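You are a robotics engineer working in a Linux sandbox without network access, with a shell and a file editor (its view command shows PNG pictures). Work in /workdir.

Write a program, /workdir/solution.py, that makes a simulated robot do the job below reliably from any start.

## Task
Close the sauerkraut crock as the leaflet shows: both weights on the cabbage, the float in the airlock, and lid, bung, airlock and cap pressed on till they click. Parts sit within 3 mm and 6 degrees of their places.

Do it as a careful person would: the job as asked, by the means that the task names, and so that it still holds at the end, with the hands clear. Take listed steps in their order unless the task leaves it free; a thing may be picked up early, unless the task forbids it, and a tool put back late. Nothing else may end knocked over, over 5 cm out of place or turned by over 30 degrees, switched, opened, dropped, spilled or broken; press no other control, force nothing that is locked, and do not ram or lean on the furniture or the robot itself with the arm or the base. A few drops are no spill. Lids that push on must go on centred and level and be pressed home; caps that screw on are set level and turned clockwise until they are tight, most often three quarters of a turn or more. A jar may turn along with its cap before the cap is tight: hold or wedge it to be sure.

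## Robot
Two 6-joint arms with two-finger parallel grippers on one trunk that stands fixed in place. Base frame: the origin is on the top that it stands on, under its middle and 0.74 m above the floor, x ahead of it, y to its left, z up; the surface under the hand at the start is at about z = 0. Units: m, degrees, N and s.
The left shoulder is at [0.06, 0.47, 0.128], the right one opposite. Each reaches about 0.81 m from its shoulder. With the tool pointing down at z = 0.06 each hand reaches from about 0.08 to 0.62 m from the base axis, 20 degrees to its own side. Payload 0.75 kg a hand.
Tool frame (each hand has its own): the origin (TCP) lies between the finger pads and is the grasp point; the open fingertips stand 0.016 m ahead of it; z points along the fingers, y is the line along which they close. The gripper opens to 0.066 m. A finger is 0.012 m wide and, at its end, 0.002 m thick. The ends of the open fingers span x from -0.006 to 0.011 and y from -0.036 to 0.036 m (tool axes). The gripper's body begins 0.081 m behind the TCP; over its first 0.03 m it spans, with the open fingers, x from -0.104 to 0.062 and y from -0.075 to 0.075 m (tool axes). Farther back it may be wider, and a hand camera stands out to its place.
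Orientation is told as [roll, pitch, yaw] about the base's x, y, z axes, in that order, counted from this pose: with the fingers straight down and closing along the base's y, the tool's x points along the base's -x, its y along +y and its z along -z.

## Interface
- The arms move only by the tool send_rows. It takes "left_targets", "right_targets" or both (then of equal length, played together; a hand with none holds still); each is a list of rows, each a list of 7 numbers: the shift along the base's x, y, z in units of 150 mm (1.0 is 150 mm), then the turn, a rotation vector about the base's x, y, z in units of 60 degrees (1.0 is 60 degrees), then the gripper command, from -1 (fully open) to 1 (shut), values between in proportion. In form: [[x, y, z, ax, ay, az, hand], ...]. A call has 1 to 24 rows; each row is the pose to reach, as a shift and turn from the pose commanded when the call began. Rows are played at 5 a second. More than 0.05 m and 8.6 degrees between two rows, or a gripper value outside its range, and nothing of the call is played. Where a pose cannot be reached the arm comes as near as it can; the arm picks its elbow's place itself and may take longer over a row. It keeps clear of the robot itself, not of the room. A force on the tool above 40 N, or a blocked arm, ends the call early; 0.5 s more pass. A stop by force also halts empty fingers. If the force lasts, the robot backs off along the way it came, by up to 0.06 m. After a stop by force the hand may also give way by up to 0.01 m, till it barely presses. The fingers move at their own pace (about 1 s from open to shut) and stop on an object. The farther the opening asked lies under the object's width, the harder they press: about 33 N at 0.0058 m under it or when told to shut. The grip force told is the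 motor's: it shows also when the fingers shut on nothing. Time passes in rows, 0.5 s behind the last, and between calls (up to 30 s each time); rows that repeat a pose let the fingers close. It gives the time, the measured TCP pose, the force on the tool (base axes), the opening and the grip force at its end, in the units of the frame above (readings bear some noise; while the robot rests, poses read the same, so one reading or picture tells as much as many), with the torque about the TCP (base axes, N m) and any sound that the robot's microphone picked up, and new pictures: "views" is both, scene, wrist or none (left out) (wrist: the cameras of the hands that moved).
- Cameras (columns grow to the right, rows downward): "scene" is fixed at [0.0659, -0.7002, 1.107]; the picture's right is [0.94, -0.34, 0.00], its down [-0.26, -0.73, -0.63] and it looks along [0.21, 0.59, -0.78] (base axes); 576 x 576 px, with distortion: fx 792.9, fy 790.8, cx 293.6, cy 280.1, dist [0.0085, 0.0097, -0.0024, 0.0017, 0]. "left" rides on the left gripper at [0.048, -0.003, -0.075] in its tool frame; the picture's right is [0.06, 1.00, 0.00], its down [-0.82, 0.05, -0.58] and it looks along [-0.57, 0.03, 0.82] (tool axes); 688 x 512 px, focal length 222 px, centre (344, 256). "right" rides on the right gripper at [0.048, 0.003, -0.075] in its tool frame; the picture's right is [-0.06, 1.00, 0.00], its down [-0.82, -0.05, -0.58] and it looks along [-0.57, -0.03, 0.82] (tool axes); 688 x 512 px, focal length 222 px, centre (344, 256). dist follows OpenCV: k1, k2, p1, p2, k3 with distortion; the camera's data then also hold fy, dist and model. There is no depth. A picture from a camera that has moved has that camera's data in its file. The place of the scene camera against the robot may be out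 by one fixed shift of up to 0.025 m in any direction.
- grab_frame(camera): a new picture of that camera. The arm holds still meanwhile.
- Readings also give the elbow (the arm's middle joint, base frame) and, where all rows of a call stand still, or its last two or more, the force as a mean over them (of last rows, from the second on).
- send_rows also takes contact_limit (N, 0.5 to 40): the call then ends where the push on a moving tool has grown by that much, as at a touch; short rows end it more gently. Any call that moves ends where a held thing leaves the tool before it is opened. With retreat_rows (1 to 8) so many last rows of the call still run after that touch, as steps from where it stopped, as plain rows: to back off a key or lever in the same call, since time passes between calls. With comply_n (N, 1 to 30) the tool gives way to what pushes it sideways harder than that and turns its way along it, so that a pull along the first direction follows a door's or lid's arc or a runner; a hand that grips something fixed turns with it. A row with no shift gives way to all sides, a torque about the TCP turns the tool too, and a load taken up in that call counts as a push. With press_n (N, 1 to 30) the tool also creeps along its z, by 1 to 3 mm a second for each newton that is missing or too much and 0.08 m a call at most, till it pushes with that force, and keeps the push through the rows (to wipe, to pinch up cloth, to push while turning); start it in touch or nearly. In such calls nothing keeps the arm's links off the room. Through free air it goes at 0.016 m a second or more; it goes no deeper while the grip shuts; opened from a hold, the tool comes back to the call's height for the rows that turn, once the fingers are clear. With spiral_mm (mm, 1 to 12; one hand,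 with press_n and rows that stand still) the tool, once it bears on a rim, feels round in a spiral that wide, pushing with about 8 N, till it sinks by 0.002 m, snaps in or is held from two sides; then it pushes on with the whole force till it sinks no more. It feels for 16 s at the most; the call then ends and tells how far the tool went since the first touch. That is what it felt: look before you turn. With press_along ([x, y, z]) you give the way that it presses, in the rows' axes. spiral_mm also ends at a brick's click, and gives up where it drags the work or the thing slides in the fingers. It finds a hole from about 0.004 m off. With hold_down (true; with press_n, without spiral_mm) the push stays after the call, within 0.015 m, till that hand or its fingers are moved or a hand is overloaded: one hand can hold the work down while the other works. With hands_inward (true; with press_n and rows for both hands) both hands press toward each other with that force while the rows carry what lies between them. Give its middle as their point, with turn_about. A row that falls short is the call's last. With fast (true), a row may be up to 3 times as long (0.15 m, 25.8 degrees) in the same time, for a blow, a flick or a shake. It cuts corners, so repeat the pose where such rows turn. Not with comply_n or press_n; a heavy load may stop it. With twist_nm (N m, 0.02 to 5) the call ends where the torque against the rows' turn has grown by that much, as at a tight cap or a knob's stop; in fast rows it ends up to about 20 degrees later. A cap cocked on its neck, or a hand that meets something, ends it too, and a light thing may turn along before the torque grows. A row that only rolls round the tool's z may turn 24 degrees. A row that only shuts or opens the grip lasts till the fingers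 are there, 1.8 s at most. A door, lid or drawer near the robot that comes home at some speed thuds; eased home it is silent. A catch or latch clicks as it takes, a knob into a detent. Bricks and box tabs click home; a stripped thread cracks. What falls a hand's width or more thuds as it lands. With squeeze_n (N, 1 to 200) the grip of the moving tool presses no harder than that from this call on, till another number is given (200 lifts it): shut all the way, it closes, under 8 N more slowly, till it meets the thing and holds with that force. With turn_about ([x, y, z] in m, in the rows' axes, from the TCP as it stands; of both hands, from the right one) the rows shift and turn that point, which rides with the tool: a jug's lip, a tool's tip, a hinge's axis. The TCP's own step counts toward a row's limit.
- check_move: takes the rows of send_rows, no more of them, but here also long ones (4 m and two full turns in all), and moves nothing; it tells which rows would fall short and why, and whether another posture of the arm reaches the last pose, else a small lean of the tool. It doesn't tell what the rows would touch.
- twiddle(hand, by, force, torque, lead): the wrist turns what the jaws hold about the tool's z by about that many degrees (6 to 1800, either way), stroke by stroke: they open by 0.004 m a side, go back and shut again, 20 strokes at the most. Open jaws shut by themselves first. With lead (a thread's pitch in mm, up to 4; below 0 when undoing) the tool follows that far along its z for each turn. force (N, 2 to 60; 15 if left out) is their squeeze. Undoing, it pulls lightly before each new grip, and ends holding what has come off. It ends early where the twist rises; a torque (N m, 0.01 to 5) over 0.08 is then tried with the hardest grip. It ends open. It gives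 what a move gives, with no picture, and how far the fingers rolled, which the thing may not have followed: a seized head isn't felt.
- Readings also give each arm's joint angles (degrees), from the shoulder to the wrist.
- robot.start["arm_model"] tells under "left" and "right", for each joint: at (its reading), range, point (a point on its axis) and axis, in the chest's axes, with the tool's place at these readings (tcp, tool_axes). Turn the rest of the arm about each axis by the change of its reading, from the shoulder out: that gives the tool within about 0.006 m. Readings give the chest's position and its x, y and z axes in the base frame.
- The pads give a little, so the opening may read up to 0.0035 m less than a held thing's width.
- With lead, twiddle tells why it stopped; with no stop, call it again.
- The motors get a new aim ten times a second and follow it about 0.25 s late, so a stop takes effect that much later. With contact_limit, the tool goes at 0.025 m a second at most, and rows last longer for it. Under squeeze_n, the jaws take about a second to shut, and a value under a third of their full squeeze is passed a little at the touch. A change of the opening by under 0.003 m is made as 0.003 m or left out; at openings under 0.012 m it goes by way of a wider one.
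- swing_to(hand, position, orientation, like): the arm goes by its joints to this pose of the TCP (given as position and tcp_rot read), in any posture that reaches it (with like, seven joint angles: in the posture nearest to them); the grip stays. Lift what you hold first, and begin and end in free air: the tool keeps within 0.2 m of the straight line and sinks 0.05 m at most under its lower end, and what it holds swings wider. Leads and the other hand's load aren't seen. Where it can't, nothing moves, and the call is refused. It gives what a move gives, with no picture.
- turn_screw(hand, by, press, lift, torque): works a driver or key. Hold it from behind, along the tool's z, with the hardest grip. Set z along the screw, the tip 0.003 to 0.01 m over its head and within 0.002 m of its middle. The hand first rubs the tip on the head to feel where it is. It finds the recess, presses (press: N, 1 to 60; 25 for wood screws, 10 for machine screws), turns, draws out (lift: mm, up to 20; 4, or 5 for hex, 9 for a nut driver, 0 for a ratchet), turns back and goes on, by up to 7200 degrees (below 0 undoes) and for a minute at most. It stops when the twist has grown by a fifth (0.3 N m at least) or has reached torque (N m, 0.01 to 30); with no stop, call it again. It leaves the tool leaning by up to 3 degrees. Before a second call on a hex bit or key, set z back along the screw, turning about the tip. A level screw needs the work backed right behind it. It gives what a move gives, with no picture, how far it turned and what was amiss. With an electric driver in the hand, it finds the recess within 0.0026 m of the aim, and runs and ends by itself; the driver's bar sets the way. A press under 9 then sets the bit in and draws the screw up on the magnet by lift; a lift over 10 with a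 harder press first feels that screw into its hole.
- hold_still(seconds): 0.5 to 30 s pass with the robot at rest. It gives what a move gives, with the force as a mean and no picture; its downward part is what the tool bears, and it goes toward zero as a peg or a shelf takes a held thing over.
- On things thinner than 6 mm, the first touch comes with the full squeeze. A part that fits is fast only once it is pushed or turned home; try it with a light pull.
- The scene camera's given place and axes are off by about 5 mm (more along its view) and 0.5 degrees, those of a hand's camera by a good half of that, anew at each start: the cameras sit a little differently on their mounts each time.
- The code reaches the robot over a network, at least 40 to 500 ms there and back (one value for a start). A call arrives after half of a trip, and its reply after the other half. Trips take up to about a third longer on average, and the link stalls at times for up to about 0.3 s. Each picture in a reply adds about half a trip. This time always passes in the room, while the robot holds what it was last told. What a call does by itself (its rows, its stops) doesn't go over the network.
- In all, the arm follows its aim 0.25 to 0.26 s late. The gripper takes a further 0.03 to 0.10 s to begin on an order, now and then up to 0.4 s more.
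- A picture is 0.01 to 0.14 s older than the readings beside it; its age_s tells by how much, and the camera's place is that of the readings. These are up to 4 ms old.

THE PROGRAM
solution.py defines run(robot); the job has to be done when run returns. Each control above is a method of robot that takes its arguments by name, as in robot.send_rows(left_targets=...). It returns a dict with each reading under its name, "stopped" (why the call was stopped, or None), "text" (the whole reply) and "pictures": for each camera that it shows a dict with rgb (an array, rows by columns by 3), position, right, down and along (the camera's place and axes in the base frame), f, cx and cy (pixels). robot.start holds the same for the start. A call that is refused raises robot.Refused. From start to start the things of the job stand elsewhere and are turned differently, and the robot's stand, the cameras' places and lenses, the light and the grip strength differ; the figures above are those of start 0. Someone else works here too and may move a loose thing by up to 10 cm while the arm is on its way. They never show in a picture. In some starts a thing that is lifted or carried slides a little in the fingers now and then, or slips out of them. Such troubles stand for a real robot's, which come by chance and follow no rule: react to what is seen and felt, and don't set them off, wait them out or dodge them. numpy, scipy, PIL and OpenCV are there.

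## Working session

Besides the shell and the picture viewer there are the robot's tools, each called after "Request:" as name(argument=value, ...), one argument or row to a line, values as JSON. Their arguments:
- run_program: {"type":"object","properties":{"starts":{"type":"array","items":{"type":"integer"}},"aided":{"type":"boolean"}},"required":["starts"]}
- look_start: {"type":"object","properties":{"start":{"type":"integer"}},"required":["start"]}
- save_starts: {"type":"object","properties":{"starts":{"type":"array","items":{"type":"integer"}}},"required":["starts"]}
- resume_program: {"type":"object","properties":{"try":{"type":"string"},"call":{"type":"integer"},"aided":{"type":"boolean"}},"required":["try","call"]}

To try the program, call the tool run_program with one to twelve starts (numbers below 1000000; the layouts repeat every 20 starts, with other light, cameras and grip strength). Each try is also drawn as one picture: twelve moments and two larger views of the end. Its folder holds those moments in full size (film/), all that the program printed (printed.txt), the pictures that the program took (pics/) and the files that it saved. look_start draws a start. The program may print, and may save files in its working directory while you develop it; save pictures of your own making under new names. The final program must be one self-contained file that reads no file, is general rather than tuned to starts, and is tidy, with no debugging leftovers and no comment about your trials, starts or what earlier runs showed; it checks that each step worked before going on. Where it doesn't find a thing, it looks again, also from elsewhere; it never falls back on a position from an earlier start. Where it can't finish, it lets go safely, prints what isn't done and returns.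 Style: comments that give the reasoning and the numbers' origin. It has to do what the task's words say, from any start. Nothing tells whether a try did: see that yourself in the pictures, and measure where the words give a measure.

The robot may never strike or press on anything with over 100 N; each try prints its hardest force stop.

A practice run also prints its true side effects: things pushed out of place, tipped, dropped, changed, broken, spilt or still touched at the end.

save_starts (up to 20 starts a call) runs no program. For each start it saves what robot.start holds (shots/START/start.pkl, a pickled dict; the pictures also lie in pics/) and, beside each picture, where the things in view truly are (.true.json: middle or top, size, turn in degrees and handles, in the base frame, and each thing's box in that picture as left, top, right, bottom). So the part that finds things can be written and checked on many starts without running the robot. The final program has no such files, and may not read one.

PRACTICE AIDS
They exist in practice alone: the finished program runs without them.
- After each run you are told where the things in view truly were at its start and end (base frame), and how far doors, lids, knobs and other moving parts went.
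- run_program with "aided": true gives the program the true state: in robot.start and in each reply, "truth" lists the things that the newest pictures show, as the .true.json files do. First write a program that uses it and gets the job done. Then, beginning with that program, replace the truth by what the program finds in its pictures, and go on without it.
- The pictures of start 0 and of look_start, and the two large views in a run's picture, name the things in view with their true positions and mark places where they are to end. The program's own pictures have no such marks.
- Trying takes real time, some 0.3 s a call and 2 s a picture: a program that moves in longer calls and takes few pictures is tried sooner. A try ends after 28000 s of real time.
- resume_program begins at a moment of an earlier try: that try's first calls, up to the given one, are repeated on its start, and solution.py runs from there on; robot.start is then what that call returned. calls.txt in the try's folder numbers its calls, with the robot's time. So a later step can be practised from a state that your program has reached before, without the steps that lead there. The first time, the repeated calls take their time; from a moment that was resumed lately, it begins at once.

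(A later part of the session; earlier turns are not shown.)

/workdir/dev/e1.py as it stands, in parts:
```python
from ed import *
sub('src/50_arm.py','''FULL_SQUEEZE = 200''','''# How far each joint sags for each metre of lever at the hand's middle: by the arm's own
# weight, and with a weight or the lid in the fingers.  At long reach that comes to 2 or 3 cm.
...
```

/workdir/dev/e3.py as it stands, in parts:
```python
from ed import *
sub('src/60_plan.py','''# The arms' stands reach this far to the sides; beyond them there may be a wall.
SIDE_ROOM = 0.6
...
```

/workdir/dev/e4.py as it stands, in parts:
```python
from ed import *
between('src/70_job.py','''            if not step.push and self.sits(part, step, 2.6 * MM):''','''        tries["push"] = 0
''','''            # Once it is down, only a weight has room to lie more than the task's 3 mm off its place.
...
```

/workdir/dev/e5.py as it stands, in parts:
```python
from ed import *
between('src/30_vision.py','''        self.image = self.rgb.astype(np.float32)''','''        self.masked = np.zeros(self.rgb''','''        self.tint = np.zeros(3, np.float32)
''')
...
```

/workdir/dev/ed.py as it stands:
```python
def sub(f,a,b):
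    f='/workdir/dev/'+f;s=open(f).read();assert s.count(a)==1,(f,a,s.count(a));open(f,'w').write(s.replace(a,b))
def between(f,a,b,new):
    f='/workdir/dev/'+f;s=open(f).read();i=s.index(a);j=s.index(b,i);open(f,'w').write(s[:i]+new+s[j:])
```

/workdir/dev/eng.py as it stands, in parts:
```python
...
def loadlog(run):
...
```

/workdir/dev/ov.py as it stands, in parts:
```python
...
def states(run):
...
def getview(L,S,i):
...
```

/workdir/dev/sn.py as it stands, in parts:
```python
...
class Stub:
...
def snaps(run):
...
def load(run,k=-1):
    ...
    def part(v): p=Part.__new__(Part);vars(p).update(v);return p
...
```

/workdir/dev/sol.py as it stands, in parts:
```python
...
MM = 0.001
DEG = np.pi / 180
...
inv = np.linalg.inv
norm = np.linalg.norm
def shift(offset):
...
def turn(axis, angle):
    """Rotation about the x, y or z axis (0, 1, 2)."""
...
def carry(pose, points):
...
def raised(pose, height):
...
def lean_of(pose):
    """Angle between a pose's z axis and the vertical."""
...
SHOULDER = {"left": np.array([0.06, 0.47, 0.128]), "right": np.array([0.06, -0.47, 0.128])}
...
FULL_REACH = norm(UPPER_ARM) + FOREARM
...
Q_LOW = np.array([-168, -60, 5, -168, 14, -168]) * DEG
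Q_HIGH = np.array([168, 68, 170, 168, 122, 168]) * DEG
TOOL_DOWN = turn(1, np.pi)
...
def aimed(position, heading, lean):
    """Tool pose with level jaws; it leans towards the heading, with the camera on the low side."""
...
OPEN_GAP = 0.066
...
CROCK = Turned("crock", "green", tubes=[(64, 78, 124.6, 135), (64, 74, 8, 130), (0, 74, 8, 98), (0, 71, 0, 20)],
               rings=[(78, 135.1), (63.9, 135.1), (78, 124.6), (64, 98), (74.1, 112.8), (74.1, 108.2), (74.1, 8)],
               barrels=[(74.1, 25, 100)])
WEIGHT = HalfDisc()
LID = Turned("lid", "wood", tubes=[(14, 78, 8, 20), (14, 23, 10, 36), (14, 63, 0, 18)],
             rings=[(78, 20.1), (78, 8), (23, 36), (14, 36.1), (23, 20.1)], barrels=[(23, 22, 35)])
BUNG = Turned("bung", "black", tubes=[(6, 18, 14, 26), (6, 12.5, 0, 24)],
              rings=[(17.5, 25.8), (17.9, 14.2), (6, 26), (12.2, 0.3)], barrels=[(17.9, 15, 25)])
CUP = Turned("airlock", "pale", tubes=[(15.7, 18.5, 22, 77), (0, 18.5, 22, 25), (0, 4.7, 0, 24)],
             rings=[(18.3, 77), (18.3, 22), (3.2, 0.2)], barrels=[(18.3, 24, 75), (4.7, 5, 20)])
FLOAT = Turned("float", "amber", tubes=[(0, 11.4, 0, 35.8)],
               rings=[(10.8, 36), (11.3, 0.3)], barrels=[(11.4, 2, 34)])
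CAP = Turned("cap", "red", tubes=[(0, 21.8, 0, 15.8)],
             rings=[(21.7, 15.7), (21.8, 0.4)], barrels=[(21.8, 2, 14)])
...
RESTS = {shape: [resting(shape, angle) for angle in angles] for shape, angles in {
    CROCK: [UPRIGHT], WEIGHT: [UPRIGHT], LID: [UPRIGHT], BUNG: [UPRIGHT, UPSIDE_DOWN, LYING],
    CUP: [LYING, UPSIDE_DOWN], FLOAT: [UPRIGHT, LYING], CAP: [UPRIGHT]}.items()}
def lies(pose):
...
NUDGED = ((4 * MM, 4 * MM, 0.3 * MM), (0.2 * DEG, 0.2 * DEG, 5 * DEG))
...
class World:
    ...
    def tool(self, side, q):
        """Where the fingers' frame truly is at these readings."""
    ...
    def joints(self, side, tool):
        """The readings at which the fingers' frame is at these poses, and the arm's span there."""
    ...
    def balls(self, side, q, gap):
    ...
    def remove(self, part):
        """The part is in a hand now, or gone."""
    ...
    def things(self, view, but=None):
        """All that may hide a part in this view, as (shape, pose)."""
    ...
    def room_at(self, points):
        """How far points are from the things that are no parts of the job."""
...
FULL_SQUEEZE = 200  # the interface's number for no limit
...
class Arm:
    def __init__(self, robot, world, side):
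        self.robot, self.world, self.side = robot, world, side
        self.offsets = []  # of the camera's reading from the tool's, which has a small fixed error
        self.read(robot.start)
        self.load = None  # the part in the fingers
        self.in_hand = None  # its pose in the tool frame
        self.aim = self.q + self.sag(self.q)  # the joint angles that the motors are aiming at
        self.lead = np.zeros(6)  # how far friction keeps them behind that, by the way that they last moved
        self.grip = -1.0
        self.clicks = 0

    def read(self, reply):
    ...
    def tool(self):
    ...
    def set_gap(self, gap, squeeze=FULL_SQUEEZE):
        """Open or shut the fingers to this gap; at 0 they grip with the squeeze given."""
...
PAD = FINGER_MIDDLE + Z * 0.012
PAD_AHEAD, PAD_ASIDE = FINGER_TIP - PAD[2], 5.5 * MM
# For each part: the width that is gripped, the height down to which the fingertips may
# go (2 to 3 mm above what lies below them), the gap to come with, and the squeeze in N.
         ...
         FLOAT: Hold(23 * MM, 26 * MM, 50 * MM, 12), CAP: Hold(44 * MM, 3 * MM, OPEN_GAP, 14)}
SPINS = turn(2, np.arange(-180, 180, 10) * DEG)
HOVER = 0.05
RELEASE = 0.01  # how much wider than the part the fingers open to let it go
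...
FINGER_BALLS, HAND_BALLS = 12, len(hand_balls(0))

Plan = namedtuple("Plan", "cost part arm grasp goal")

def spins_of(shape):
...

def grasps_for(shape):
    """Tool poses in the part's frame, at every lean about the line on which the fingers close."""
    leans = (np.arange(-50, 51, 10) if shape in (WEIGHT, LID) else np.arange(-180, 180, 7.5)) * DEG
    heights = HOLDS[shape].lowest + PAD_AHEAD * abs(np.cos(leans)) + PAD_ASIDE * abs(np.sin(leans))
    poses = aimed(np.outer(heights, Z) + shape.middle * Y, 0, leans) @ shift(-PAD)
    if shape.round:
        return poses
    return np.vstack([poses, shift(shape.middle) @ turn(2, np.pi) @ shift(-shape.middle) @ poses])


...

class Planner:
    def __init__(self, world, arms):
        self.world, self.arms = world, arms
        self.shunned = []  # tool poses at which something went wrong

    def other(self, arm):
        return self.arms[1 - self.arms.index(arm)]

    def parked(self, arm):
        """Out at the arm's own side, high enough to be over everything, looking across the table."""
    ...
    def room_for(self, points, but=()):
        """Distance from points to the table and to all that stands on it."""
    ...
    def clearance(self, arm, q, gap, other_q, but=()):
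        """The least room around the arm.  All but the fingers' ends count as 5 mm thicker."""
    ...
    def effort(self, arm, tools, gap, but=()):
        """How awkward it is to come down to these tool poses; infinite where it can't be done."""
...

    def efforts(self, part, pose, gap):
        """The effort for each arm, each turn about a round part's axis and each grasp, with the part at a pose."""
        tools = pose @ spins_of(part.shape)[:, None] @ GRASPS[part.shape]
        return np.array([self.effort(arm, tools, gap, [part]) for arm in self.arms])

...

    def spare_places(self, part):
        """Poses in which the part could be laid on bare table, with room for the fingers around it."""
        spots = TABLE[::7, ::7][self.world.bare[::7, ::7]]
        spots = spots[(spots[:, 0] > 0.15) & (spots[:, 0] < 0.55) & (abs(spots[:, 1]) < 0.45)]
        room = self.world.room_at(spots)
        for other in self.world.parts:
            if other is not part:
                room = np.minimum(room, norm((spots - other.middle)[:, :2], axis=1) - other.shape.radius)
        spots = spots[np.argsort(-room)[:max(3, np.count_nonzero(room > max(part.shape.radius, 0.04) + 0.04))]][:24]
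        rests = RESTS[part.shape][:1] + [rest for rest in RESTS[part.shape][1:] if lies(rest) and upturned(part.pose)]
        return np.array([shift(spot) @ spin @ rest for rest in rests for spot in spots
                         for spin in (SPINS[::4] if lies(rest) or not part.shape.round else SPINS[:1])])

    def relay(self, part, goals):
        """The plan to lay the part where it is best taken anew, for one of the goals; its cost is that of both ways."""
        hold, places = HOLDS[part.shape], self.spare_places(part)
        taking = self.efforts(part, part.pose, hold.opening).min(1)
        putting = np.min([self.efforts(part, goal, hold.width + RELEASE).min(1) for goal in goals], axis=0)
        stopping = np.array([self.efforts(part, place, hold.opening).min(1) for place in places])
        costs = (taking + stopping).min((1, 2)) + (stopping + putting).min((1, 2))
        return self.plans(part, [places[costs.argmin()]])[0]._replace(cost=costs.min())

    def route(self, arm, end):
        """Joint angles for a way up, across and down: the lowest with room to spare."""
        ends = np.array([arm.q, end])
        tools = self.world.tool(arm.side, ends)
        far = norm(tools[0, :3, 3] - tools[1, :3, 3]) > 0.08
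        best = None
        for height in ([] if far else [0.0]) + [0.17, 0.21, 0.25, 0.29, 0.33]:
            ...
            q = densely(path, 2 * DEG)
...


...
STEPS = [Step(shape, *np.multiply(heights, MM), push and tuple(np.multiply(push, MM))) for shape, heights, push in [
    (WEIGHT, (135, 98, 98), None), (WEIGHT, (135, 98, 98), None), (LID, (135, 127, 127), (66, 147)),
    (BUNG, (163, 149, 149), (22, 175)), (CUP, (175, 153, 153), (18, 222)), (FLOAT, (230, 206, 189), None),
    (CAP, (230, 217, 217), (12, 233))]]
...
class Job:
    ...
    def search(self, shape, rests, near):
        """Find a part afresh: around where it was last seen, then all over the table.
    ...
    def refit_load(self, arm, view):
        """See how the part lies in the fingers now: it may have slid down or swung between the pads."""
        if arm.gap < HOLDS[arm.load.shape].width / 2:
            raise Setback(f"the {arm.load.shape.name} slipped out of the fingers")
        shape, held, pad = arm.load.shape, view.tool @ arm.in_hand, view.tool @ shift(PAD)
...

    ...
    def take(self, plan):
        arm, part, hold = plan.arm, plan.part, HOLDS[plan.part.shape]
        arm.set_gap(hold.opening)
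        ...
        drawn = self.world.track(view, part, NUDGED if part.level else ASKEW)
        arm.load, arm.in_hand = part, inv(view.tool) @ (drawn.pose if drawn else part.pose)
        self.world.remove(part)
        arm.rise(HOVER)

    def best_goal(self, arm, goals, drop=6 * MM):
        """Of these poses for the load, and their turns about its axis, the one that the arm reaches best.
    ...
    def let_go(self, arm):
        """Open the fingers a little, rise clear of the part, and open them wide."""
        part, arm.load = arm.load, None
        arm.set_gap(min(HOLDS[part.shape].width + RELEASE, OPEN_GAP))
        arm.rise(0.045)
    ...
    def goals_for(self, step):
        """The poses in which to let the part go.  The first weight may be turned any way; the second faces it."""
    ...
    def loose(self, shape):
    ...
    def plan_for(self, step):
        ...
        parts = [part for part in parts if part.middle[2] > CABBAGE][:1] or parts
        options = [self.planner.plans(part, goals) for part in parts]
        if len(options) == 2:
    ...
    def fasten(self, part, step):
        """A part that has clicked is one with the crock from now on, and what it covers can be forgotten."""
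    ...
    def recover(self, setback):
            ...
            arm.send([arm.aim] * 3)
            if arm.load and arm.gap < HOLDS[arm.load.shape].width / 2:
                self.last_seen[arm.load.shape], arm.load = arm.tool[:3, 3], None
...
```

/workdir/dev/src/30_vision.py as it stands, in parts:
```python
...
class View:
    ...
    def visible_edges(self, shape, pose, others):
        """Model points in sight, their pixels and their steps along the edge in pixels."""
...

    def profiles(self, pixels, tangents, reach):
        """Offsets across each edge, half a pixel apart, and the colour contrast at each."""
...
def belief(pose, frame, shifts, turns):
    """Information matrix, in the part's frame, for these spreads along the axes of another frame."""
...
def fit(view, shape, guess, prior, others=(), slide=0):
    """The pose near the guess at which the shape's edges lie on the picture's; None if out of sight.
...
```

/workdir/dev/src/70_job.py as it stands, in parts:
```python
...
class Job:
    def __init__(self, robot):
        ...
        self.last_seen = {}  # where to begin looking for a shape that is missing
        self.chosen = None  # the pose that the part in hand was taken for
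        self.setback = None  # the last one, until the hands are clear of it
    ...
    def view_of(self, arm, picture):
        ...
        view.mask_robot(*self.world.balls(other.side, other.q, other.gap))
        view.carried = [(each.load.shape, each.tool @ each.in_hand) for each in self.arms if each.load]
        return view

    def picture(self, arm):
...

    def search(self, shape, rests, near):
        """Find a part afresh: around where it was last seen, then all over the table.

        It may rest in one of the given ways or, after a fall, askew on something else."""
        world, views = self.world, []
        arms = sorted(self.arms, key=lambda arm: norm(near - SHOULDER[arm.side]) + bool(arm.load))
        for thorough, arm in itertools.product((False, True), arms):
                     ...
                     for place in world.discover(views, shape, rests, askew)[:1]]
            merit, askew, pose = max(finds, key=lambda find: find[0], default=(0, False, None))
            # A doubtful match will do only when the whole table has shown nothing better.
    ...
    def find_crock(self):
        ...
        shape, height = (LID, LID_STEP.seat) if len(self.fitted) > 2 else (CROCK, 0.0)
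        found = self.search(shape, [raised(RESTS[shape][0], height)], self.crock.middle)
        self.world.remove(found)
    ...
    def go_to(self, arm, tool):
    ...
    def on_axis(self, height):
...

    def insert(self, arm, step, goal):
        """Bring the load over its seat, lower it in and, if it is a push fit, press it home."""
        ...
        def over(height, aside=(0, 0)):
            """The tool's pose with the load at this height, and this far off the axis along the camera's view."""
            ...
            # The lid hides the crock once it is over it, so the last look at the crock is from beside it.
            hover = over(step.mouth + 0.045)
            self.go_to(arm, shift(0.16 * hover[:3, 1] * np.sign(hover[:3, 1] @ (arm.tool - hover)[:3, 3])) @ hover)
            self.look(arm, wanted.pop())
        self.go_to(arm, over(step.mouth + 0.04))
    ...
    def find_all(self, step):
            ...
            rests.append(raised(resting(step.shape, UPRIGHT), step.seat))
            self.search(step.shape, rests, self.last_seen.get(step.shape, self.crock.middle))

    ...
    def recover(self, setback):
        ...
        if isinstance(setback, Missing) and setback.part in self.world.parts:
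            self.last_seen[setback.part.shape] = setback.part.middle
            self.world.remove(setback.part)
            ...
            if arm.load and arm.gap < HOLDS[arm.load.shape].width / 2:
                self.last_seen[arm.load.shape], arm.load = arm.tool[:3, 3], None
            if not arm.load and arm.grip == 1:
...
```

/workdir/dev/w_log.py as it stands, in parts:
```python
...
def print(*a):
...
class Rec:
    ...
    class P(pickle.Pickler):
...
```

View /workdir/tmp/m.png

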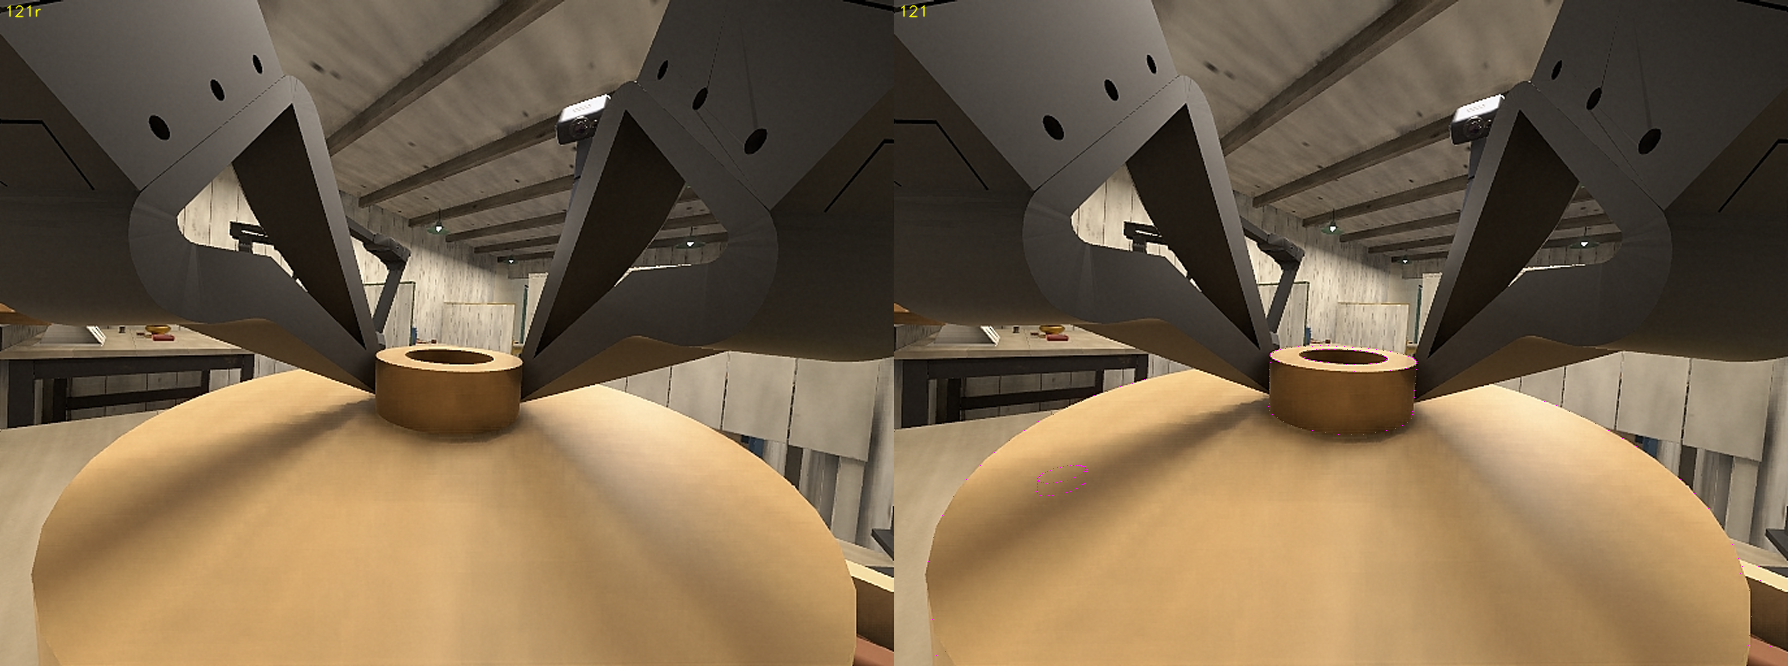

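```bash
cd /workdir/dev; cat > t4.py <<'E'
from sn import *
import ov,re
for r in sorted(glob.glob('/workdir/runs/024*')+glob.glob('/workdir/runs/025*')):
    run=r.split('/')[-1]
    try: SN=snaps(run);S=ov.states(run)
    except Exception: continue
    txt=open(r+'/detail.txt').read();m=re.search(r'== insert lid.*lean (\d+)\n(?:.*\n)*?\[(\d+)\].*?sup (\S+)',txt)
    if not m: continue
    call=int(m[2]);k=max(i for i,s in enumerate(SN) if s[0]<call);job=load(run,k);job.world.walls=(-.6,.74);L=eng.loadlog(run);view,th=ov.getview(L,S,call)
    arm=[a for a in job.arms if a.load][0];P=job.planner
    def seen(tool):
        view.tool,view.pose=tool,tool@job.world.seat[arm.side]
        st=view.visible_edges(CROCK,job.crock.pose,[(LID,tool@arm.in_hand)])[2];return np.minimum(norm(st,axis=1)/3,1).sum()
    s=f'{run} lean {m[1]} sup {m[3]} was {seen(view.tool):.0f}'
    goal=job.best_goal(arm,job.goals_for(STEPS[2]),2*MM);hover=raised(goal,.053)@inv(arm.in_hand)
    for pitch,up in((0,0),(25,.03),(50,.06)):
      for rad in(.16,.22):
        tools=shift(rad*SPINS[::3,:3,0]+Z*up)@hover@turn(1,pitch*DEG)
        ok=np.isfinite(P.effort(arm,tools,arm.gap))&(P.room_for(carry(tools@arm.in_hand,np.vstack(LID.pieces)[::3])).min(-1)>.025)
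        s+=f' | p{pitch} r{rad} n{ok.sum()} {max([seen(t) for t in tools[ok]],default=0):.0f}'
    print(s,flush=True)
E
python3 t4.py
```

```text
024_start209 lean 30 sup 0.96 was 94 | p0 r0.16 n4 133 | p0 r0.22 n3 239 | p25 r0.16 n5 48 | p25 r0.22 n3 94 | p50 r0.16 n7 46 | p50 r0.22 n3 54
024_start210 lean 20 sup 0.97 was 52 | p0 r0.16 n5 127 | p0 r0.22 n4 85 | p25 r0.16 n2 143 | p25 r0.22 n3 285 | p50 r0.16 n0 0 | p50 r0.22 n0 0
024_start211 lean 10 sup 0.9 was 79 | p0 r0.16 n5 82 | p0 r0.22 n5 154 | p25 r0.16 n1 211 | p25 r0.22 n3 354 | p50 r0.16 n0 0 | p50 r0.22 n0 0
024_start212 lean 10 sup 0.93 was 103 | p0 r0.16 n5 86 | p0 r0.22 n3 135 | p25 r0.16 n1 210 | p25 r0.22 n3 353 | p50 r0.16 n0 0 | p50 r0.22 n0 0
024_start214 lean 0 sup 0.88 was 96 | p0 r0.16 n4 82 | p0 r0.22 n3 122 | p25 r0.16 n0 0 | p25 r0.22 n2 257 | p50 r0.16 n0 0 | p50 r0.22 n0 0
024_start216 lean 11 sup 0.89 was 93 | p0 r0.16 n6 93 | p0 r0.22 n5 172 | p25 r0.16 n6 108 | p25 r0.22 n5 142 | p50 r0.16 n7 113 | p50 r0.22 n6 30
024_start233 lean 10 sup 0.91 was 58 | p0 r0.16 n7 116 | p0 r0.22 n3 126 | p25 r0.16 n4 195 | p25 r0.22 n4 353 | p50 r0.16 n0 0 | p50 r0.22 n0 0
024_start248 lean 50 sup None was 6 | p0 r0.16 n5 8 | p0 r0.22 n3 0 | p25 r0.16 n6 68 | p25 r0.22 n5 102 | p50 r0.16 n7 123 | p50 r0.22 n7 175
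024_start255 lean 20 sup 0.93 was 99 | p0 r0.16 n4 115 | p0 r0.22 n3 130 | p25 r0.16 n7 79 | p25 r0.22 n2 71 | p50 r0.16 n9 52 | p50 r0.22 n4 71
024_start259 lean 10 sup 0.85 was 63 | p0 r0.16 n6 144 | p0 r0.22 n5 216 | p25 r0.16 n1 215 | p25 r0.22 n3 353 | p50 r0.16 n0 0 | p50 r0.22 n0 0
024_start278 lean 40 sup 0.95 was 23 | p0 r0.16 n10 54 | p0 r0.22 n7 80 | p25 r0.16 n6 104 | p25 r0.22 n6 179 | p50 r0.16 n2 262 | p50 r0.22 n3 326
025_start300 lean 31 sup 0.97 was 54 | p0 r0.16 n5 110 | p0 r0.22 n5 164 | p25 r0.16 n2 139 | p25 r0.22 n3 297 | p50 r0.16 n0 0 | p50 r0.22 n0 0
025_start301 lean 10 sup 0.91 was 76 | p0 r0.16 n6 83 | p0 r0.22 n3 121 | p25 r0.16 n1 212 | p25 r0.22 n3 354 | p50 r0.16 n0 0 | p50 r0.22 n0 0
025_start302 lean 10 sup 0.98 was 70 | p0 r0.16 n4 121 | p0 r0.22 n3 133 | p25 r0.16 n2 178 | p25 r0.22 n3 338 | p50 r0.16 n0 0 | p50 r0.22 n0 0
025_start303 lean 20 sup 0.98 was 81 | p0 r0.16 n4 147 | p0 r0.22 n4 166 | p25 r0.16 n2 127 | p25 r0.22 n3 237 | p50 r0.16 n0 0 | p50 r0.22 n0 0
025_start304 lean 20 sup 0.91 was 62 | p0 r0.16 n5 86 | p0 r0.22 n5 136 | p25 r0.16 n3 179 | p25 r0.22 n3 335 | p50 r0.16 n0 0 | p50 r0.22 n0 0
025_start305 lean 10 sup 0.95 was 133 | p0 r0.16 n5 135 | p0 r0.22 n3 115 | p25 r0.16 n6 200 | p25 r0.22 n3 120 | p50 r0.16 n5 107 | p50 r0.22 n4 55
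025_start306 lean 20 sup 0.98 was 65 | p0 r0.16 n8 114 | p0 r0.22 n5 148 | p25 r0.16 n4 74 | p25 r0.22 n2 126 | p50 r0.16 n0 0 | p50 r0.22 n0 0
025_start307 lean 9 sup 0.91 was 142 | p0 r0.16 n6 136 | p0 r0.22 n3 106 | p25 r0.16 n2 152 | p25 r0.22 n3 281 | p50 r0.16 n0 0 | p50 r0.22 n0 0
025_start309 lean 30 sup 0.94 was 88 | p0 r0.16 n4 146 | p0 r0.22 n3 255 | p25 r0.16 n5 73 | p25 r0.22 n3 102 | p50 r0.16 n7 52 | p50 r0.22 n3 52
025_start311 lean 10 sup 0.96 was 83 | p0 r0.16 n5 81 | p0 r0.22 n5 151 | p25 r0.16 n1 198 | p25 r0.22 n3 352 | p50 r0.16 n0 0 | p50 r0.22 n0 0
025_start317 lean 40 sup 0.97 was 87 | p0 r0.16 n4 154 | p0 r0.22 n2 235 | p25 r0.16 n5 54 | p25 r0.22 n4 61 | p50 r0.16 n6 46 | p50 r0.22 n5 48
```

```bash
cd /workdir/dev; cat > e6.py <<'E'
from ed import *
sub('src/30_vision.py','''    def profiles(self''','''    def in_sight(self, shape, pose, others):
        """The length of a thing's edges that shows, in pixels."""
        return norm(self.visible_edges(shape, pose, others)[2], axis=1).sum()

    def profiles(self''')
sub('src/70_job.py','''    def insert(self, arm, step, goal):''','''    def vantage(self, arm, hover):
        """A pose beside this one from which the crock shows past the lid.  The hand tilts only if it has to."""
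        ways, tilts = np.tile(SPINS[::3, :3, 0], (3, 1)), np.repeat([0, -25 * DEG, 25 * DEG], len(SPINS[::3]))
        tools = shift(0.18 * ways + np.outer(abs(np.sin(tilts)), Z) * LID.radius) @ hover @ turn(1, tilts)
        room = self.planner.room_for(carry(tools @ arm.in_hand, np.vstack(LID.pieces))).min(-1)
        costs = self.planner.effort(arm, tools, arm.gap) + 10 * abs(tilts) + 100 * (room < 0.025)
        view = copy.copy(self.view)
        for index, tool in enumerate(tools):
            view.tool, view.pose = tool, tool @ self.world.seat[arm.side]
            costs[index] += 2000 / (1 + view.in_sight(CROCK, self.crock.pose, [(LID, tool @ arm.in_hand)]))
        return tools[costs.argmin()] if np.isfinite(costs.min()) else hover

    def insert(self, arm, step, goal):''')
sub('src/70_job.py','''            hover = over(step.mouth + 0.045)
            self.go_to(arm, shift(0.16 * hover[:3, 1] * np.sign(hover[:3, 1] @ (arm.tool - hover)[:3, 3])) @ hover)
''','''            self.go_to(arm, self.vantage(arm, over(step.mouth + 0.045)))
''')
sub('src/70_job.py','''        view.carried = [(each.load.shape, each.tool @ each.in_hand) for each in self.arms if each.load]
''','''        view.carried = [(each.load.shape, each.tool @ each.in_hand) for each in self.arms if each.load]
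        self.view = view
''')
sub('src/70_job.py','''        self.chosen = None''','''        self.view = None  # the latest
        self.chosen = None''')
E
python3 e6.py; ./build.sh; python3 - <<'E'
s=open('t4.py').read()
i=s.index('    for pitch,up');s=s[:i]+'''    job.view=view;t=job.vantage(arm,hover);view.tool,view.pose=t,t@job.world.seat[arm.side]
    print(s,'-> seen',round(seen(t)),'px',round(view.in_sight(CROCK,job.crock.pose,[(LID,t@arm.in_hand)])),'move',between(hover,t)[:3]*1e3,round(norm(between(hover,t)[3:])/DEG),'effort',P.effort(arm,t[None],arm.gap),flush=True)
'''
open('t4.py','w').write(s)
E
python3 t4.py
```

```text
024_start209 lean 30 sup 0.96 was 94 -> seen 152 px 961 move [  90.   -155.88    0.  ] 0 effort [1.24]
024_start210 lean 20 sup 0.97 was 52 -> seen 145 px 942 move [-180.   -0.    0.] 0 effort [1.05]
024_start211 lean 10 sup 0.9 was 79 -> seen 98 px 524 move [  90.   -155.88    0.  ] 0 effort [0.36]
024_start212 lean 10 sup 0.93 was 103 -> seen 103 px 539 move [  90.   -155.88    0.  ] 0 effort [0.31]
024_start214 lean 0 sup 0.88 was 96 -> seen 107 px 707 move [155.88 -90.     0.  ] 0 effort [0.27]
024_start216 lean 11 sup 0.89 was 93 -> seen 124 px 1037 move [ -90.   -155.88    0.  ] 0 effort [0.38]
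024_start233 lean 10 sup 0.91 was 58 -> seen 119 px 1098 move [155.88 -90.     0.  ] 0 effort [0.35]
024_start248 lean 50 sup None was 6 -> seen 71 px 531 move [-90.   155.88  32.96] 25 effort [1.34]
024_start255 lean 20 sup 0.93 was 99 -> seen 134 px 1022 move [-155.88  -90.      0.  ] 0 effort [1.14]
024_start259 lean 10 sup 0.85 was 63 -> seen 164 px 1480 move [-155.88   90.      0.  ] 0 effort [0.8]
024_start278 lean 40 sup 0.95 was 23 -> seen 63 px 629 move [ 90.   155.88   0.  ] 0 effort [1.41]
025_start300 lean 31 sup 0.97 was 54 -> seen 126 px 701 move [  90.   -155.88    0.  ] 0 effort [0.78]
025_start301 lean 10 sup 0.91 was 76 -> seen 81 px 896 move [155.88 -90.     0.  ] 0 effort [1.4]
025_start302 lean 10 sup 0.98 was 70 -> seen 125 px 1116 move [155.88 -90.     0.  ] 0 effort [0.6]
025_start303 lean 20 sup 0.98 was 81 -> seen 150 px 1098 move [155.88 -90.     0.  ] 0 effort [1.04]
025_start304 lean 20 sup 0.91 was 62 -> seen 100 px 572 move [  90.   -155.88    0.  ] 0 effort [0.48]
025_start305 lean 10 sup 0.95 was 133 -> seen 161 px 1108 move [   0. -180.    0.] 0 effort [0.45]
025_start306 lean 20 sup 0.98 was 65 -> seen 94 px 1111 move [155.88 -90.     0.  ] 0 effort [0.38]
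025_start307 lean 9 sup 0.91 was 142 -> seen 125 px 894 move [155.88 -90.     0.  ] 0 effort [1.27]
025_start309 lean 30 sup 0.94 was 88 -> seen 161 px 1013 move [  90.   -155.88    0.  ] 0 effort [1.26]
025_start311 lean 10 sup 0.96 was 83 -> seen 96 px 537 move [  90.   -155.88    0.  ] 0 effort [0.35]
025_start317 lean 40 sup 0.97 was 87 -> seen 146 px 809 move [-155.88  -90.      0.  ] 0 effort [1.58]
```

```bash
cd /workdir/dev; cat > e7.py <<'E'
from ed import *
sub('src/70_job.py','''    def search(self, shape, rests, near):
        """Find a part afresh: around where it was last seen, then all over the table.''','''    def search(self, shape, rests, last):
        """Find a part afresh: around the pose in which it was last seen, then all over the table.''')
sub('src/70_job.py','''        world, views = self.world, []
''','''        world, views, near = self.world, [], last[:3, 3]
''')
sub('src/70_job.py','''            merit, askew, pose = max(finds''','''            # It may also be just where it was, and have been hidden or badly lit.
            stayed = [fit(view, shape, last, belief(last, shift(near), *NUDGED), world.things(view), 4) for view in views]
            finds += [(1 + result.support, False, result.pose) for result in filter(convincing, stayed)]
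            merit, askew, pose = max(finds''')
sub('src/70_job.py','''[raised(RESTS[shape][0], height)], self.crock.middle)''','''[raised(RESTS[shape][0], height)], self.on_axis(height))''')
sub('src/70_job.py','''self.last_seen.get(step.shape, self.crock.middle))''','''self.last_seen.get(step.shape, self.on_axis(step.seat)))''')
sub('src/70_job.py','''= setback.part.middle''','''= setback.part.pose''')
sub('src/70_job.py','''arm.load = arm.tool[:3, 3], None''','''arm.load = arm.tool @ arm.in_hand, None''')
E
python3 e7.py; ./build.sh; for s in 317 303 309 300 305 302; do echo "--- $s"; grep -v "^     press" ../runs/025_start$s/detail.txt | sed -e 's/  */ /g' -e 's/\[ /[/g' | grep -B2 -A4 "^Setback" | cut -c1-200; done
```

```text
--- 317
 lower -2.7 from [-0.4 0.4 19.4] via [1.2 -1.2 19.1] [1.5 -0.6 15. ] [-0.2 0.2 5.8] [-0. 0.1 3.1] [0.6 -0.1 3.1] [-0.3 0.9 -2.7] ang [0.5 0.5 -0. ] F[11.5 -13.1 0.9]
 lower 4.4 from [1.3 2. 22.3] via [1.1 -0.1 15.8] [-0.8 -0.1 8.8] [-0.5 -0.2 5.4] [-0.9 1. 0.2] [-0.8 1.1 0.5] [2.2 -1.7 4.5] [1.3 -0.4 4.5] [0.7 0.1 4.4] ang [-0.8 0.2 -0.1] F[4.4 -6.2 -0.1]
Setback: the weight doesn't go all the way in
[70] t153 look l gap 13.7 | held weight err[5.9 3.2 -0.5] tilt 1.8/0 sup 0.96 slid [0.5 -0.7 -6. ]mm [0.1 1. -0.6]deg
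== insert weight at 98.9 q [-49. 41. 48. -6. 64. 12.] lean 28
[72] t155 look l gap 13.7 | crock err[5.6 1.9 0.3] tilt 0.2/0 sup 0.95 | held weight err[5.3 3.5 -0.8] tilt 0.2/2 sup 0.93 slid [-0.1 -0. -0.1]mm [0. -0. 0.]deg
 lower -0.9 from [-12.6 12.3 23.1] via [-3.7 3.1 18.9] [-1. -0.1 14.6] [-0.7 0.9 9.9] [-0.9 1. -1.7] [-0.1 0.6 -0.9] ang [0.9 -0.3 0.1] F[-10.2 13. -6.8]
--
[302] t553 look r gap 65.9 | cap err[6.1 1.1 -0. ] tilt 0.3/0 sup 1.0
[304] t555 look r gap 65.9 | cap err[-63.9 20.1 -0. ] tilt 0.3/0 sup None
Setback: the cap isn't where it was
 found [308..311] cap level [533. -208. 8.] err[7. 1. -0.2] tilt 0.1/0
== take cap right 6.6 lean 38 at [533. -208. 8.] to [483. -11. 218.]
[314] t577 look r gap 65.9 | cap err[7.1 1. -0.1] tilt 0.4/0 sup 0.97
[316] t580 look r gap 65.9 | cap err[7.2 1.1 0.1] tilt 0.6/0 sup 0.97
--- 303
== take weight left 0.8 lean 0 at [359. 152. 8.] to [179. 88. 99.]
[70] t160 look l gap 26.7 | weight err[60.4 15.2 -0.5] tilt 0.2/0 sup None
Setback: the weight isn't where it was
 found [74..77] weight level [299. 138. 7.] err[0.2 1.1 -1.2] tilt 0.1/0
== take weight left 1.8 lean 10 at [299. 138. 7.] to [179. 88. 99.]
[81] t186 look l gap 26.7 | weight err[0.6 1.3 -1.4] tilt 0.1/0 sup 0.93
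[83] t188 look l gap 26.7 | weight err[0.8 1.4 -1.4] tilt 0.1/0 sup 0.93
--- 309
== take bung left 2.4 lean 15 at [298. 303. 14.] to [341. 58. 149.]
[156] t287 look l gap 60.0 | bung err[-26.3 -54.9 0.6] tilt 0.1/0 sup None
Setback: the bung isn't where it was
 found [160..163] bung level [321. 358. 13.] err[-2.9 0.3 0.2] tilt 0.0/0
== take bung left 2.4 lean 15 at [321. 358. 13.] to [341. 59. 149.]
[166] t310 look l gap 60.0 | bung err[-2.9 0.2 0.6] tilt 0.1/0 sup 1.0
[168] t312 look l gap 60.0 | bung err[-2.9 0.2 1.1] tilt 0.2/0 sup 1.0
--- 300
== take weight left 0.9 lean 0 at [341. 334. 7.] to [338. 84. 98.]
[35] t103 look l gap 27.0 | weight err[-25.6 -45.7 -0.9] tilt 0.0/0 sup None
Setback: the weight isn't where it was
 found [39..43] weight level [364. 379. 7.] err[-2.9 -1.4 -0.8] tilt 0.1/0
== take weight left 0.8 lean 0 at [364. 379. 7.] to [338. 84. 98.]
[47] t135 look l gap 27.0 | weight err[-2.3 -1.1 -1. ] tilt 0.0/0 sup 1.0
[49] t137 look l gap 27.0 | weight err[-2.1 -0.9 -1.1] tilt 0.0/0 sup 1.0
--
 lower 0.6 from [-0.1 -0.3 30.4] via [-0.4 0.2 20.8] [-0.4 -0.7 11.6] [0.4 0.5 3.3] [-0.2 -0.5 1. ] [-0. -0.4 0.6] ang [0. 0.1 -0.1] F[1.6 0.2 2.1]
 [130] send_rows: stopped in row 8 (right hand): the held thing left the tool; the commanded pose is now the measured one []
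Setback: the right arm was stopped: stopped in row 8 (right hand): the held thing left the tool; the commanded pose is now the measured one
 found [135..138] lid level [287. -218. 19.] err[-3.8 -1. 0.5] tilt 0.1/0
== take lid right 2.1 lean 30 at [287. -218. 19.] to [338. 84. 127.]
[142] t284 look r gap 66.1 | lid err[-3.7 -1. 0.6] tilt 0.2/0 sup 0.85
[144] t286 look r gap 66.1 | lid err[-3.6 -1. 0.6] tilt 0.2/0 sup 0.87
--- 305
== take bung left 2.3 lean 15 at [268. 365. 14.] to [215. -31. 149.]
[147] t280 look l gap 60.1 | bung err[-25.3 -54.5 0.9] tilt 0.1/0 sup None
Setback: the bung isn't where it was
 found [151..154] bung level [295. 417. 13.] err[1.8 -1.7 0.2] tilt 0.0/0
== take bung left 2.5 lean 15 at [295. 417. 13.] to [215. -31. 149.]
[157] t303 look l gap 60.1 | bung err[1.7 -1.8 0.6] tilt 0.1/0 sup 1.0
[159] t305 look l gap 60.1 | bung err[1.6 -2.1 1.1] tilt 0.2/0 sup 1.0
--- 302
== take airlock right 5.6 lean 30 at [558. -52. 19.] to [279. -305. 18.]
[196] t368 look r gap 54.1 | airlock err[-11.4 -20.8 0.3] tilt 90.0/90 sup 0.82
Setback: the airlock lies the other way round
== take airlock right 4.0 lean 38 at [566. -31. 19.] to [189. 21. 154.]
[203] t387 look r gap 54.1 | airlock err[-4.7 -0.3 1. ] tilt 89.8/90 sup 0.96
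[205] t389 look r gap 54.1 | airlock err[-4.6 -0.4 1.4] tilt 89.7/90 sup 0.95
 lower 0.7 from [-1.3 1.2 27.5] via [-1. 1.5 18.3] [0.1 0.2 11.4] [0. -0. 4.1] [-0.2 -0.4 0.7] ang [-0.7 -0.3 0.2] F[2. 0.2 4.3]
```

```bash
cd /workdir/dev; cat > t5.py <<'E'
from sn import *
job=load('S08');w=job.world;w.walls=(-.6,.74);w.room[:]=1;P=job.planner;part=job.loose(CUP)[0];w.parts=[part]
leans=np.arange(-70,71,10)*DEG
for d in(.62,.65,.68,.70,.72,.74):
    a,b=[],[]
    for yaw in range(0,360,15):
        h=35*DEG;pos=SHOULDER['right']*[1,1,0]+d*np.array([np.cos(h),np.sin(h),0]);part.pose=shift(pos)@turn(2,h+yaw*DEG)@RESTS[CUP][0]
        a.append(P.efforts(part,part.pose,.054)[1].min())
        mid=carry(part.pose,Z*.0495);tools=aimed(mid+Z*.011,h+yaw*DEG+np.array([[.5],[-.5]])*np.pi,leans)@shift(-PAD)
        b.append(P.effort(job.arms[1],tools,.066,[part]).min())
    f=lambda v:' '.join('  -' if not np.isfinite(x) else f'{x:3.0f}' for x in v)
    print(d,'normal ',f(a));print('     endwise',f(b))
E
python3 t5.py
```

```text
0.62 normal    1   1   1   2   3   9  26   8   2   1   1   1   1   1   1   1   2   8  26   8   3   2   1   1
     endwise   -   -   3   2   1   1   1   1   1   1   2   5   -   5   2   1   1   1   1   1   1   2   3   -
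0.65 normal    1   1   2   3   5  27  27  26   4   2   2   1   1   1   1   2   4  26  27  27   6   3   2   1
     endwise   -   -   -   3   2   1   1   1   1   2   4   -   -   -   4   2   1   1   1   1   2   3   6   -
0.68 normal    1   2   3   4  28   -   -   -  12   4   2   1   1   1   2   3  12   -   -   -  28   5   3   2
     endwise   -   -   -   4   3   2   1   1   2   3   -   -   -   -   -   3   2   1   1   1   2   4   -   -
0.7 normal    2   2   4   7   -   -   -   -  30   5   3   2   1   2   3   5  30   -   -   -   -  11   4   2
     endwise   -   -   -   -   3   2   1   2   3   5   -   -   -   -   -   4   3   2   1   2   3   -   -   -
0.72 normal    2   3   5   -   -   -   -   -   -  12   4   2   1   2   4  12   -   -   -   -   -  31   6   3
     endwise   -   -   -   -   5   3   2   2   3   -   -   -   -   -   -   -   4   2   2   2   5   -   -   -
0.74 normal    3   5  13   -   -   -   -   -   -  31   6   3   2   3   5   -   -   -   -   -   -   -  12   5
     endwise   -   -   -   -   -   4   2   3   5   -   -   -   -   -   -   -   5   3   2   4   -   -   -   -
```

```bash
cd /workdir/dev; cat > e8.py <<'E'
from ed import *
f='src/60_plan.py'
between(f,'# For each part: the width that is gripped','SPINS = turn','')
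sub(f,'Plan = namedtuple("Plan", "cost part arm grasp goal")','''# A way to hold a part: the width that is gripped, the gap to come with, the squeeze in N, and
# the tool's poses in the part's frame.
Hold = namedtuple("Hold", "width opening squeeze grasps")
Plan = namedtuple("Plan", "cost part arm hold grasp goal")''')
between(f,'def grasps_for(shape):','class Planner','''def across(shape, lowest):
    """Grasps at every lean about the line on which the fingers close, with their tips down to this height."""
    leans = (np.arange(-50, 51, 10) if shape in (WEIGHT, LID) else np.arange(-180, 180, 7.5)) * DEG
    heights = lowest + PAD_AHEAD * abs(np.cos(leans)) + PAD_ASIDE * abs(np.sin(leans))
    poses = aimed(np.outer(heights, Z) + shape.middle * Y, 0, leans) @ shift(-PAD)
    if shape.round:
        return poses
    return np.vstack([poses, shift(shape.middle) @ turn(2, np.pi) @ shift(-shape.middle) @ poses])


# The fingertips stay 2 to 3 mm above what lies below them.  The rubber and
# the thin plastic are held lightly, so that they keep their shape.
HOLDS = {shape: Hold(width * MM, opening * MM, squeeze, across(shape, lowest * MM))
         for shape, width, opening, squeeze, lowest in [
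             (WEIGHT, 12, 27, FULL_SQUEEZE, 17.5), (LID, 46, 66, FULL_SQUEEZE, 22.5), (BUNG, 36, 60, 9, 18),
             (CUP, 37, 54, 14, 46), (FLOAT, 23, 50, 12, 26), (CAP, 44, 66, 14, 3)]}
# An airlock that lies crosswise at the end of the arm's reach can still be
# fetched by the two ends of its barrel, with the fingertips just short of the stem.
BY_ENDS = Hold(55 * MM, OPEN_GAP, 14, shift(Z * CUP.tubes[0, 2:].mean()) @ turn(0, [np.pi / 2, -np.pi / 2])
               @ shift(-PAD - Z * (7 * MM + PAD_AHEAD)))


''')
between(f,'    def efforts(self, part, pose, gap):','    def spare_places','''    def efforts(self, part, pose, hold, gap):
        """The effort for each arm, each turn about a round part's axis and each grasp, with the part at a pose."""
        tools = pose @ spins_of(part.shape)[:, None] @ hold.grasps
        return np.array([self.effort(arm, tools, gap, [part]) for arm in self.arms])

    def plans(self, part, hold, goals):
        """For each goal, the best plan to take the part there."""
        taking, plans = self.efforts(part, part.pose, hold, hold.opening), []
        for goal in goals:
            costs = taking.min(1) + self.efforts(part, goal, hold, hold.width + RELEASE).min(1)
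            arm, grasp = np.unravel_index(costs.argmin(), costs.shape)
            spin = spins_of(part.shape)[taking[arm, :, grasp].argmin()]
            plans.append(Plan(costs.min(), part, self.arms[arm], hold, spin @ hold.grasps[grasp], goal))
        return plans

''')
between(f,'        hold, places = HOLDS[part.shape], self.spare_places(part)','    def route','''        usual, places, plans = HOLDS[part.shape], self.spare_places(part), []

        def efforts(poses, hold, gap):
            return np.array([self.efforts(part, pose, hold, gap).min(1) for pose in poses])

        stopping = efforts(places, usual, usual.opening)
        onwards = (stopping + efforts(goals, usual, usual.width + RELEASE).min(0)).min((1, 2))
        for hold in [usual, BY_ENDS] if part.shape is CUP and lies(part.pose) else [usual]:
            # The usual hold is the surer one.
            laying = stopping if hold is usual else efforts(places, hold, hold.opening) + 5
            costs = (efforts([part.pose], hold, hold.opening) + laying).min((1, 2)) + onwards
            plans.append(self.plans(part, hold, [places[costs.argmin()]])[0]._replace(cost=costs.min()))
        return min(plans, key=lambda plan: plan.cost)

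''')
f='src/70_job.py'
sub(f,'''        if arm.gap < HOLDS[arm.load.shape].width / 2:
            raise''','''        if arm.gap < arm.width / 2:
            raise''')
sub(f,'arm, part, hold = plan.arm, plan.part, HOLDS[plan.part.shape]','arm, part, hold = plan.arm, plan.part, plan.hold')
sub(f,'''        arm.load, arm.in_hand = part, inv(view.tool) @ (drawn.pose if drawn else part.pose)
''','''        arm.load, arm.width, arm.in_hand = part, hold.width, inv(view.tool) @ (drawn.pose if drawn else part.pose)
''')
sub(f,'''        part, arm.load = arm.load, None
        arm.set_gap(min(HOLDS[part.shape].width + RELEASE, OPEN_GAP))''','''        arm.load = None
        arm.set_gap(arm.width + RELEASE)''')
sub(f,'arm.load and arm.gap < HOLDS[arm.load.shape].width / 2:','arm.load and arm.gap < arm.width / 2:')
sub(f,'self.planner.plans(part, goals) for','self.planner.plans(part, HOLDS[step.shape], goals) for')
sub('src/50_arm.py','''        self.in_hand = None  # its pose in the tool frame
''','''        self.width = 0.0  # how wide it is between them
        self.in_hand = None  # its pose in the tool frame
''')
E
python3 e8.py; ./build.sh; grep -n "GRASPS\|HOLDS\|\.lowest" sol.py; cat > t6.py <<'E'
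from sn import *
print(np.round(BY_ENDS.grasps,4))
cases={2:[(638,-42,-88)],8:[(676,-42,67),(649,-94,-128)],18:[(637,51,-92),(676,7,-103),(514,73,-131),(648,86,-120)],3:[(676,34,-57),(608,36,50)],11:[(681,-160,-113),(736,-145,-96)],19:[(690,-180,-47),(547,-148,-66)]}
for k,cs in cases.items():
    job=load(f'S{k:02d}');job.world.walls=(-.6,.74);P=job.planner;part=job.loose(CUP)[0];job.world.solve=lambda:None
    for st in STEPS[:4]:
        p=job.loose(st.shape)[0];job.world.parts.remove(p)
        if st.push: job.fasten(p,st)
        else: job.fitted.append(p)
    for x,y,a in cs:
        part.pose=shift([x*MM,y*MM,0])@turn(2,a*DEG)@RESTS[CUP][0];t=time.time()
        r=P.relay(part,job.goals_for(STEPS[4]));print(k,(x,y,a),'direct',round(job.plan_for(STEPS[4]).cost,1),'relay',round(r.cost,1),r.hold is BY_ENDS,r.arm.side,r.goal[:3,3],round(time.time()-t,1))
E
python3 t6.py
```

```text
1156:HOLDS = {shape: Hold(width * MM, opening * MM, squeeze, across(shape, lowest * MM))
1246:        usual, places, plans = HOLDS[part.shape], self.spare_places(part), []
1592:        options = [self.planner.plans(part, HOLDS[step.shape], goals) for part in parts]
[[[ 1.    0.    0.   -0.  ]
  [ 0.    0.   -1.    0.02]
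  [ 0.    1.    0.    0.05]
  [ 0.    0.    0.    1.  ]]

 [[ 1.    0.    0.   -0.  ]
  [ 0.    0.    1.   -0.02]
  [ 0.   -1.    0.    0.05]
  [ 0.    0.    0.    1.  ]]]
2 (638, -42, -88) direct inf relay inf False left [ 0.36 -0.33  0.02] 7.1
8 (676, -42, 67) direct inf relay inf False left [ 0.29 -0.05  0.02] 8.4
8 (649, -94, -128) direct inf relay 4.8 False right [0.19 0.2  0.02] 8.4
18 (637, 51, -92) direct inf relay inf False left [ 0.43 -0.33  0.02] 7.8
18 (676, 7, -103) direct inf relay inf False left [ 0.43 -0.33  0.02] 7.6
18 (514, 73, -131) direct inf relay inf False left [ 0.43 -0.33  0.02] 7.6
18 (648, 86, -120) direct inf relay inf False left [ 0.43 -0.33  0.02] 7.5
3 (676, 34, -57) direct inf relay inf False left [ 0.36 -0.33  0.02] 7.2
3 (608, 36, 50) direct inf relay 9.9 False right [ 0.36 -0.33  0.02] 7.2
11 (681, -160, -113) direct 28.3 relay 12.0 True right [ 0.21 -0.34  0.02] 6.9
11 (736, -145, -96) direct inf relay 12.7 True right [ 0.21 -0.34  0.02] 7.1
19 (690, -180, -47) direct inf relay 8.6 True right [ 0.21 -0.34  0.02] 8.3
19 (547, -148, -66) direct inf relay 7.3 True right [ 0.21 -0.34  0.02] 9.1
```

```bash
cd /workdir/dev; cat > t7.py <<'E'
from sn import *
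cases={2:[(638,-42,-88)],8:[(676,-42,67)],18:[(637,51,-92),(514,73,-131)],3:[(676,34,-57)]}
for k,cs in cases.items():
    job=load(f'S{k:02d}');job.world.walls=(-.6,.74);P=job.planner;part=job.loose(CUP)[0];job.world.solve=lambda:None
    for st in STEPS[:4]:
        p=job.loose(st.shape)[0];job.world.parts.remove(p)
        if st.push: job.fasten(p,st)
        else: job.fitted.append(p)
    for x,y,a in cs:
      part.pose=shift([x*MM,y*MM,0])@turn(2,a*DEG)@RESTS[CUP][0];print(k,x,y,a)
      for nm,hold in(('ends',BY_ENDS),('usual',HOLDS[CUP])):
       for arm in job.arms:
        tools=(part.pose@SPINS[:,None]@hold.grasps).reshape(-1,4,4)
        q,span=job.world.joints(arm.side,np.stack([tools,raised(tools,HOVER)]))
        spare=np.minimum(q-Q_LOW,Q_HIGH-q).min((0,-1));st=FULL_REACH-span.max(0);ask=tools[:,2,1];lean=lean_of(tools@TOOL_DOWN)
        ok=(st>0.01)&(spare>0)&(abs(ask)<.36)&(lean<100*DEG)
        if not ok.any(): continue
        room=P.clearance(arm,q[:,ok],hold.opening,P.parked(P.other(arm)),[part]).min(0)
        for i,r in sorted(zip(np.flatnonzero(ok),room),key=lambda x:-x[1])[:2]:
            c,rad=job.world.balls(arm.side,q[0,i],hold.opening);rr=P.room_for(c[:HAND_BALLS],[part])-rad[:HAND_BALLS];b=rr.argmin()
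            print('  ',nm,arm.side,'spare',round(spare[i]/DEG),'stretch',round(st[i]*1e3),'askew',round(ask[i],2),'lean',round(lean[i]/DEG),'room',round(r*1e3,1),'ball',b,np.round(c[b]*1e3),'map',np.round(job.world.room_at(c[b][None])*1e3))
E
python3 t7.py
```

```text
2 638 -42 -88
   ends right spare 9 stretch 20 askew -0.0 lean 50 room -1.6 ball 17 [586.  -9.  46.] map [14.]
   ends right spare 10 stretch 39 askew -0.0 lean 60 room -1.6 ball 17 [582.  -9.  37.] map [14.]
   usual right spare 5 stretch 11 askew -0.34 lean 55 room -2.4 ball 3 [608. -60.   3.] map [67.]
   usual right spare 3 stretch 11 askew -0.34 lean 62 room -3.3 ball 3 [606. -60.   3.] map [67.]
8 676 -42 67
   usual right spare 3 stretch 13 askew -0.34 lean 62 room -2.7 ball 3 [654. -21.   4.] map [128.]
   usual right spare 1 stretch 18 askew -0.34 lean 69 room -8.9 ball 30 [ 638. -133.   10.] map [114.]
18 637 51 -92
   ends left spare 7 stretch 13 askew 0.0 lean 50 room -30.0 ball 36 [460.  46. 161.] map [151.]
   ends left spare 8 stretch 29 askew -0.0 lean 60 room -45.2 ball 36 [442.  45. 134.] map [129.]
18 514 73 -131
   ends left spare 17 stretch 15 askew -0.0 lean 10 room -25.2 ball 26 [463.  62. 133.] map [137.]
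   ends left spare 26 stretch 53 askew -0.0 lean 20 room -30.4 ball 25 [429.  52. 125.] map [128.]
   usual left spare 3 stretch 14 askew 0.34 lean 62 room -11.9 ball 8 [484. 122.  36.] map [114.]
   usual left spare 7 stretch 23 askew 0.34 lean 55 room -14.0 ball 32 [495. 139. 156.] map [142.]
   usual right spare 0 stretch 72 askew 0.34 lean 55 room -10.2 ball 11 [501. -21.  34.] map [8.]
   usual right spare 1 stretch 58 askew -0.34 lean 48 room -10.3 ball 8 [452.  52.  55.] map [83.]
3 676 34 -57
   usual left spare 3 stretch 18 askew 0.34 lean 62 room -5.6 ball 35 [570. 132. 106.] map [35.]
   usual left spare 3 stretch 10 askew 0.17 lean 61 room -13.6 ball 35 [577. 145. 111.] map [27.]
```

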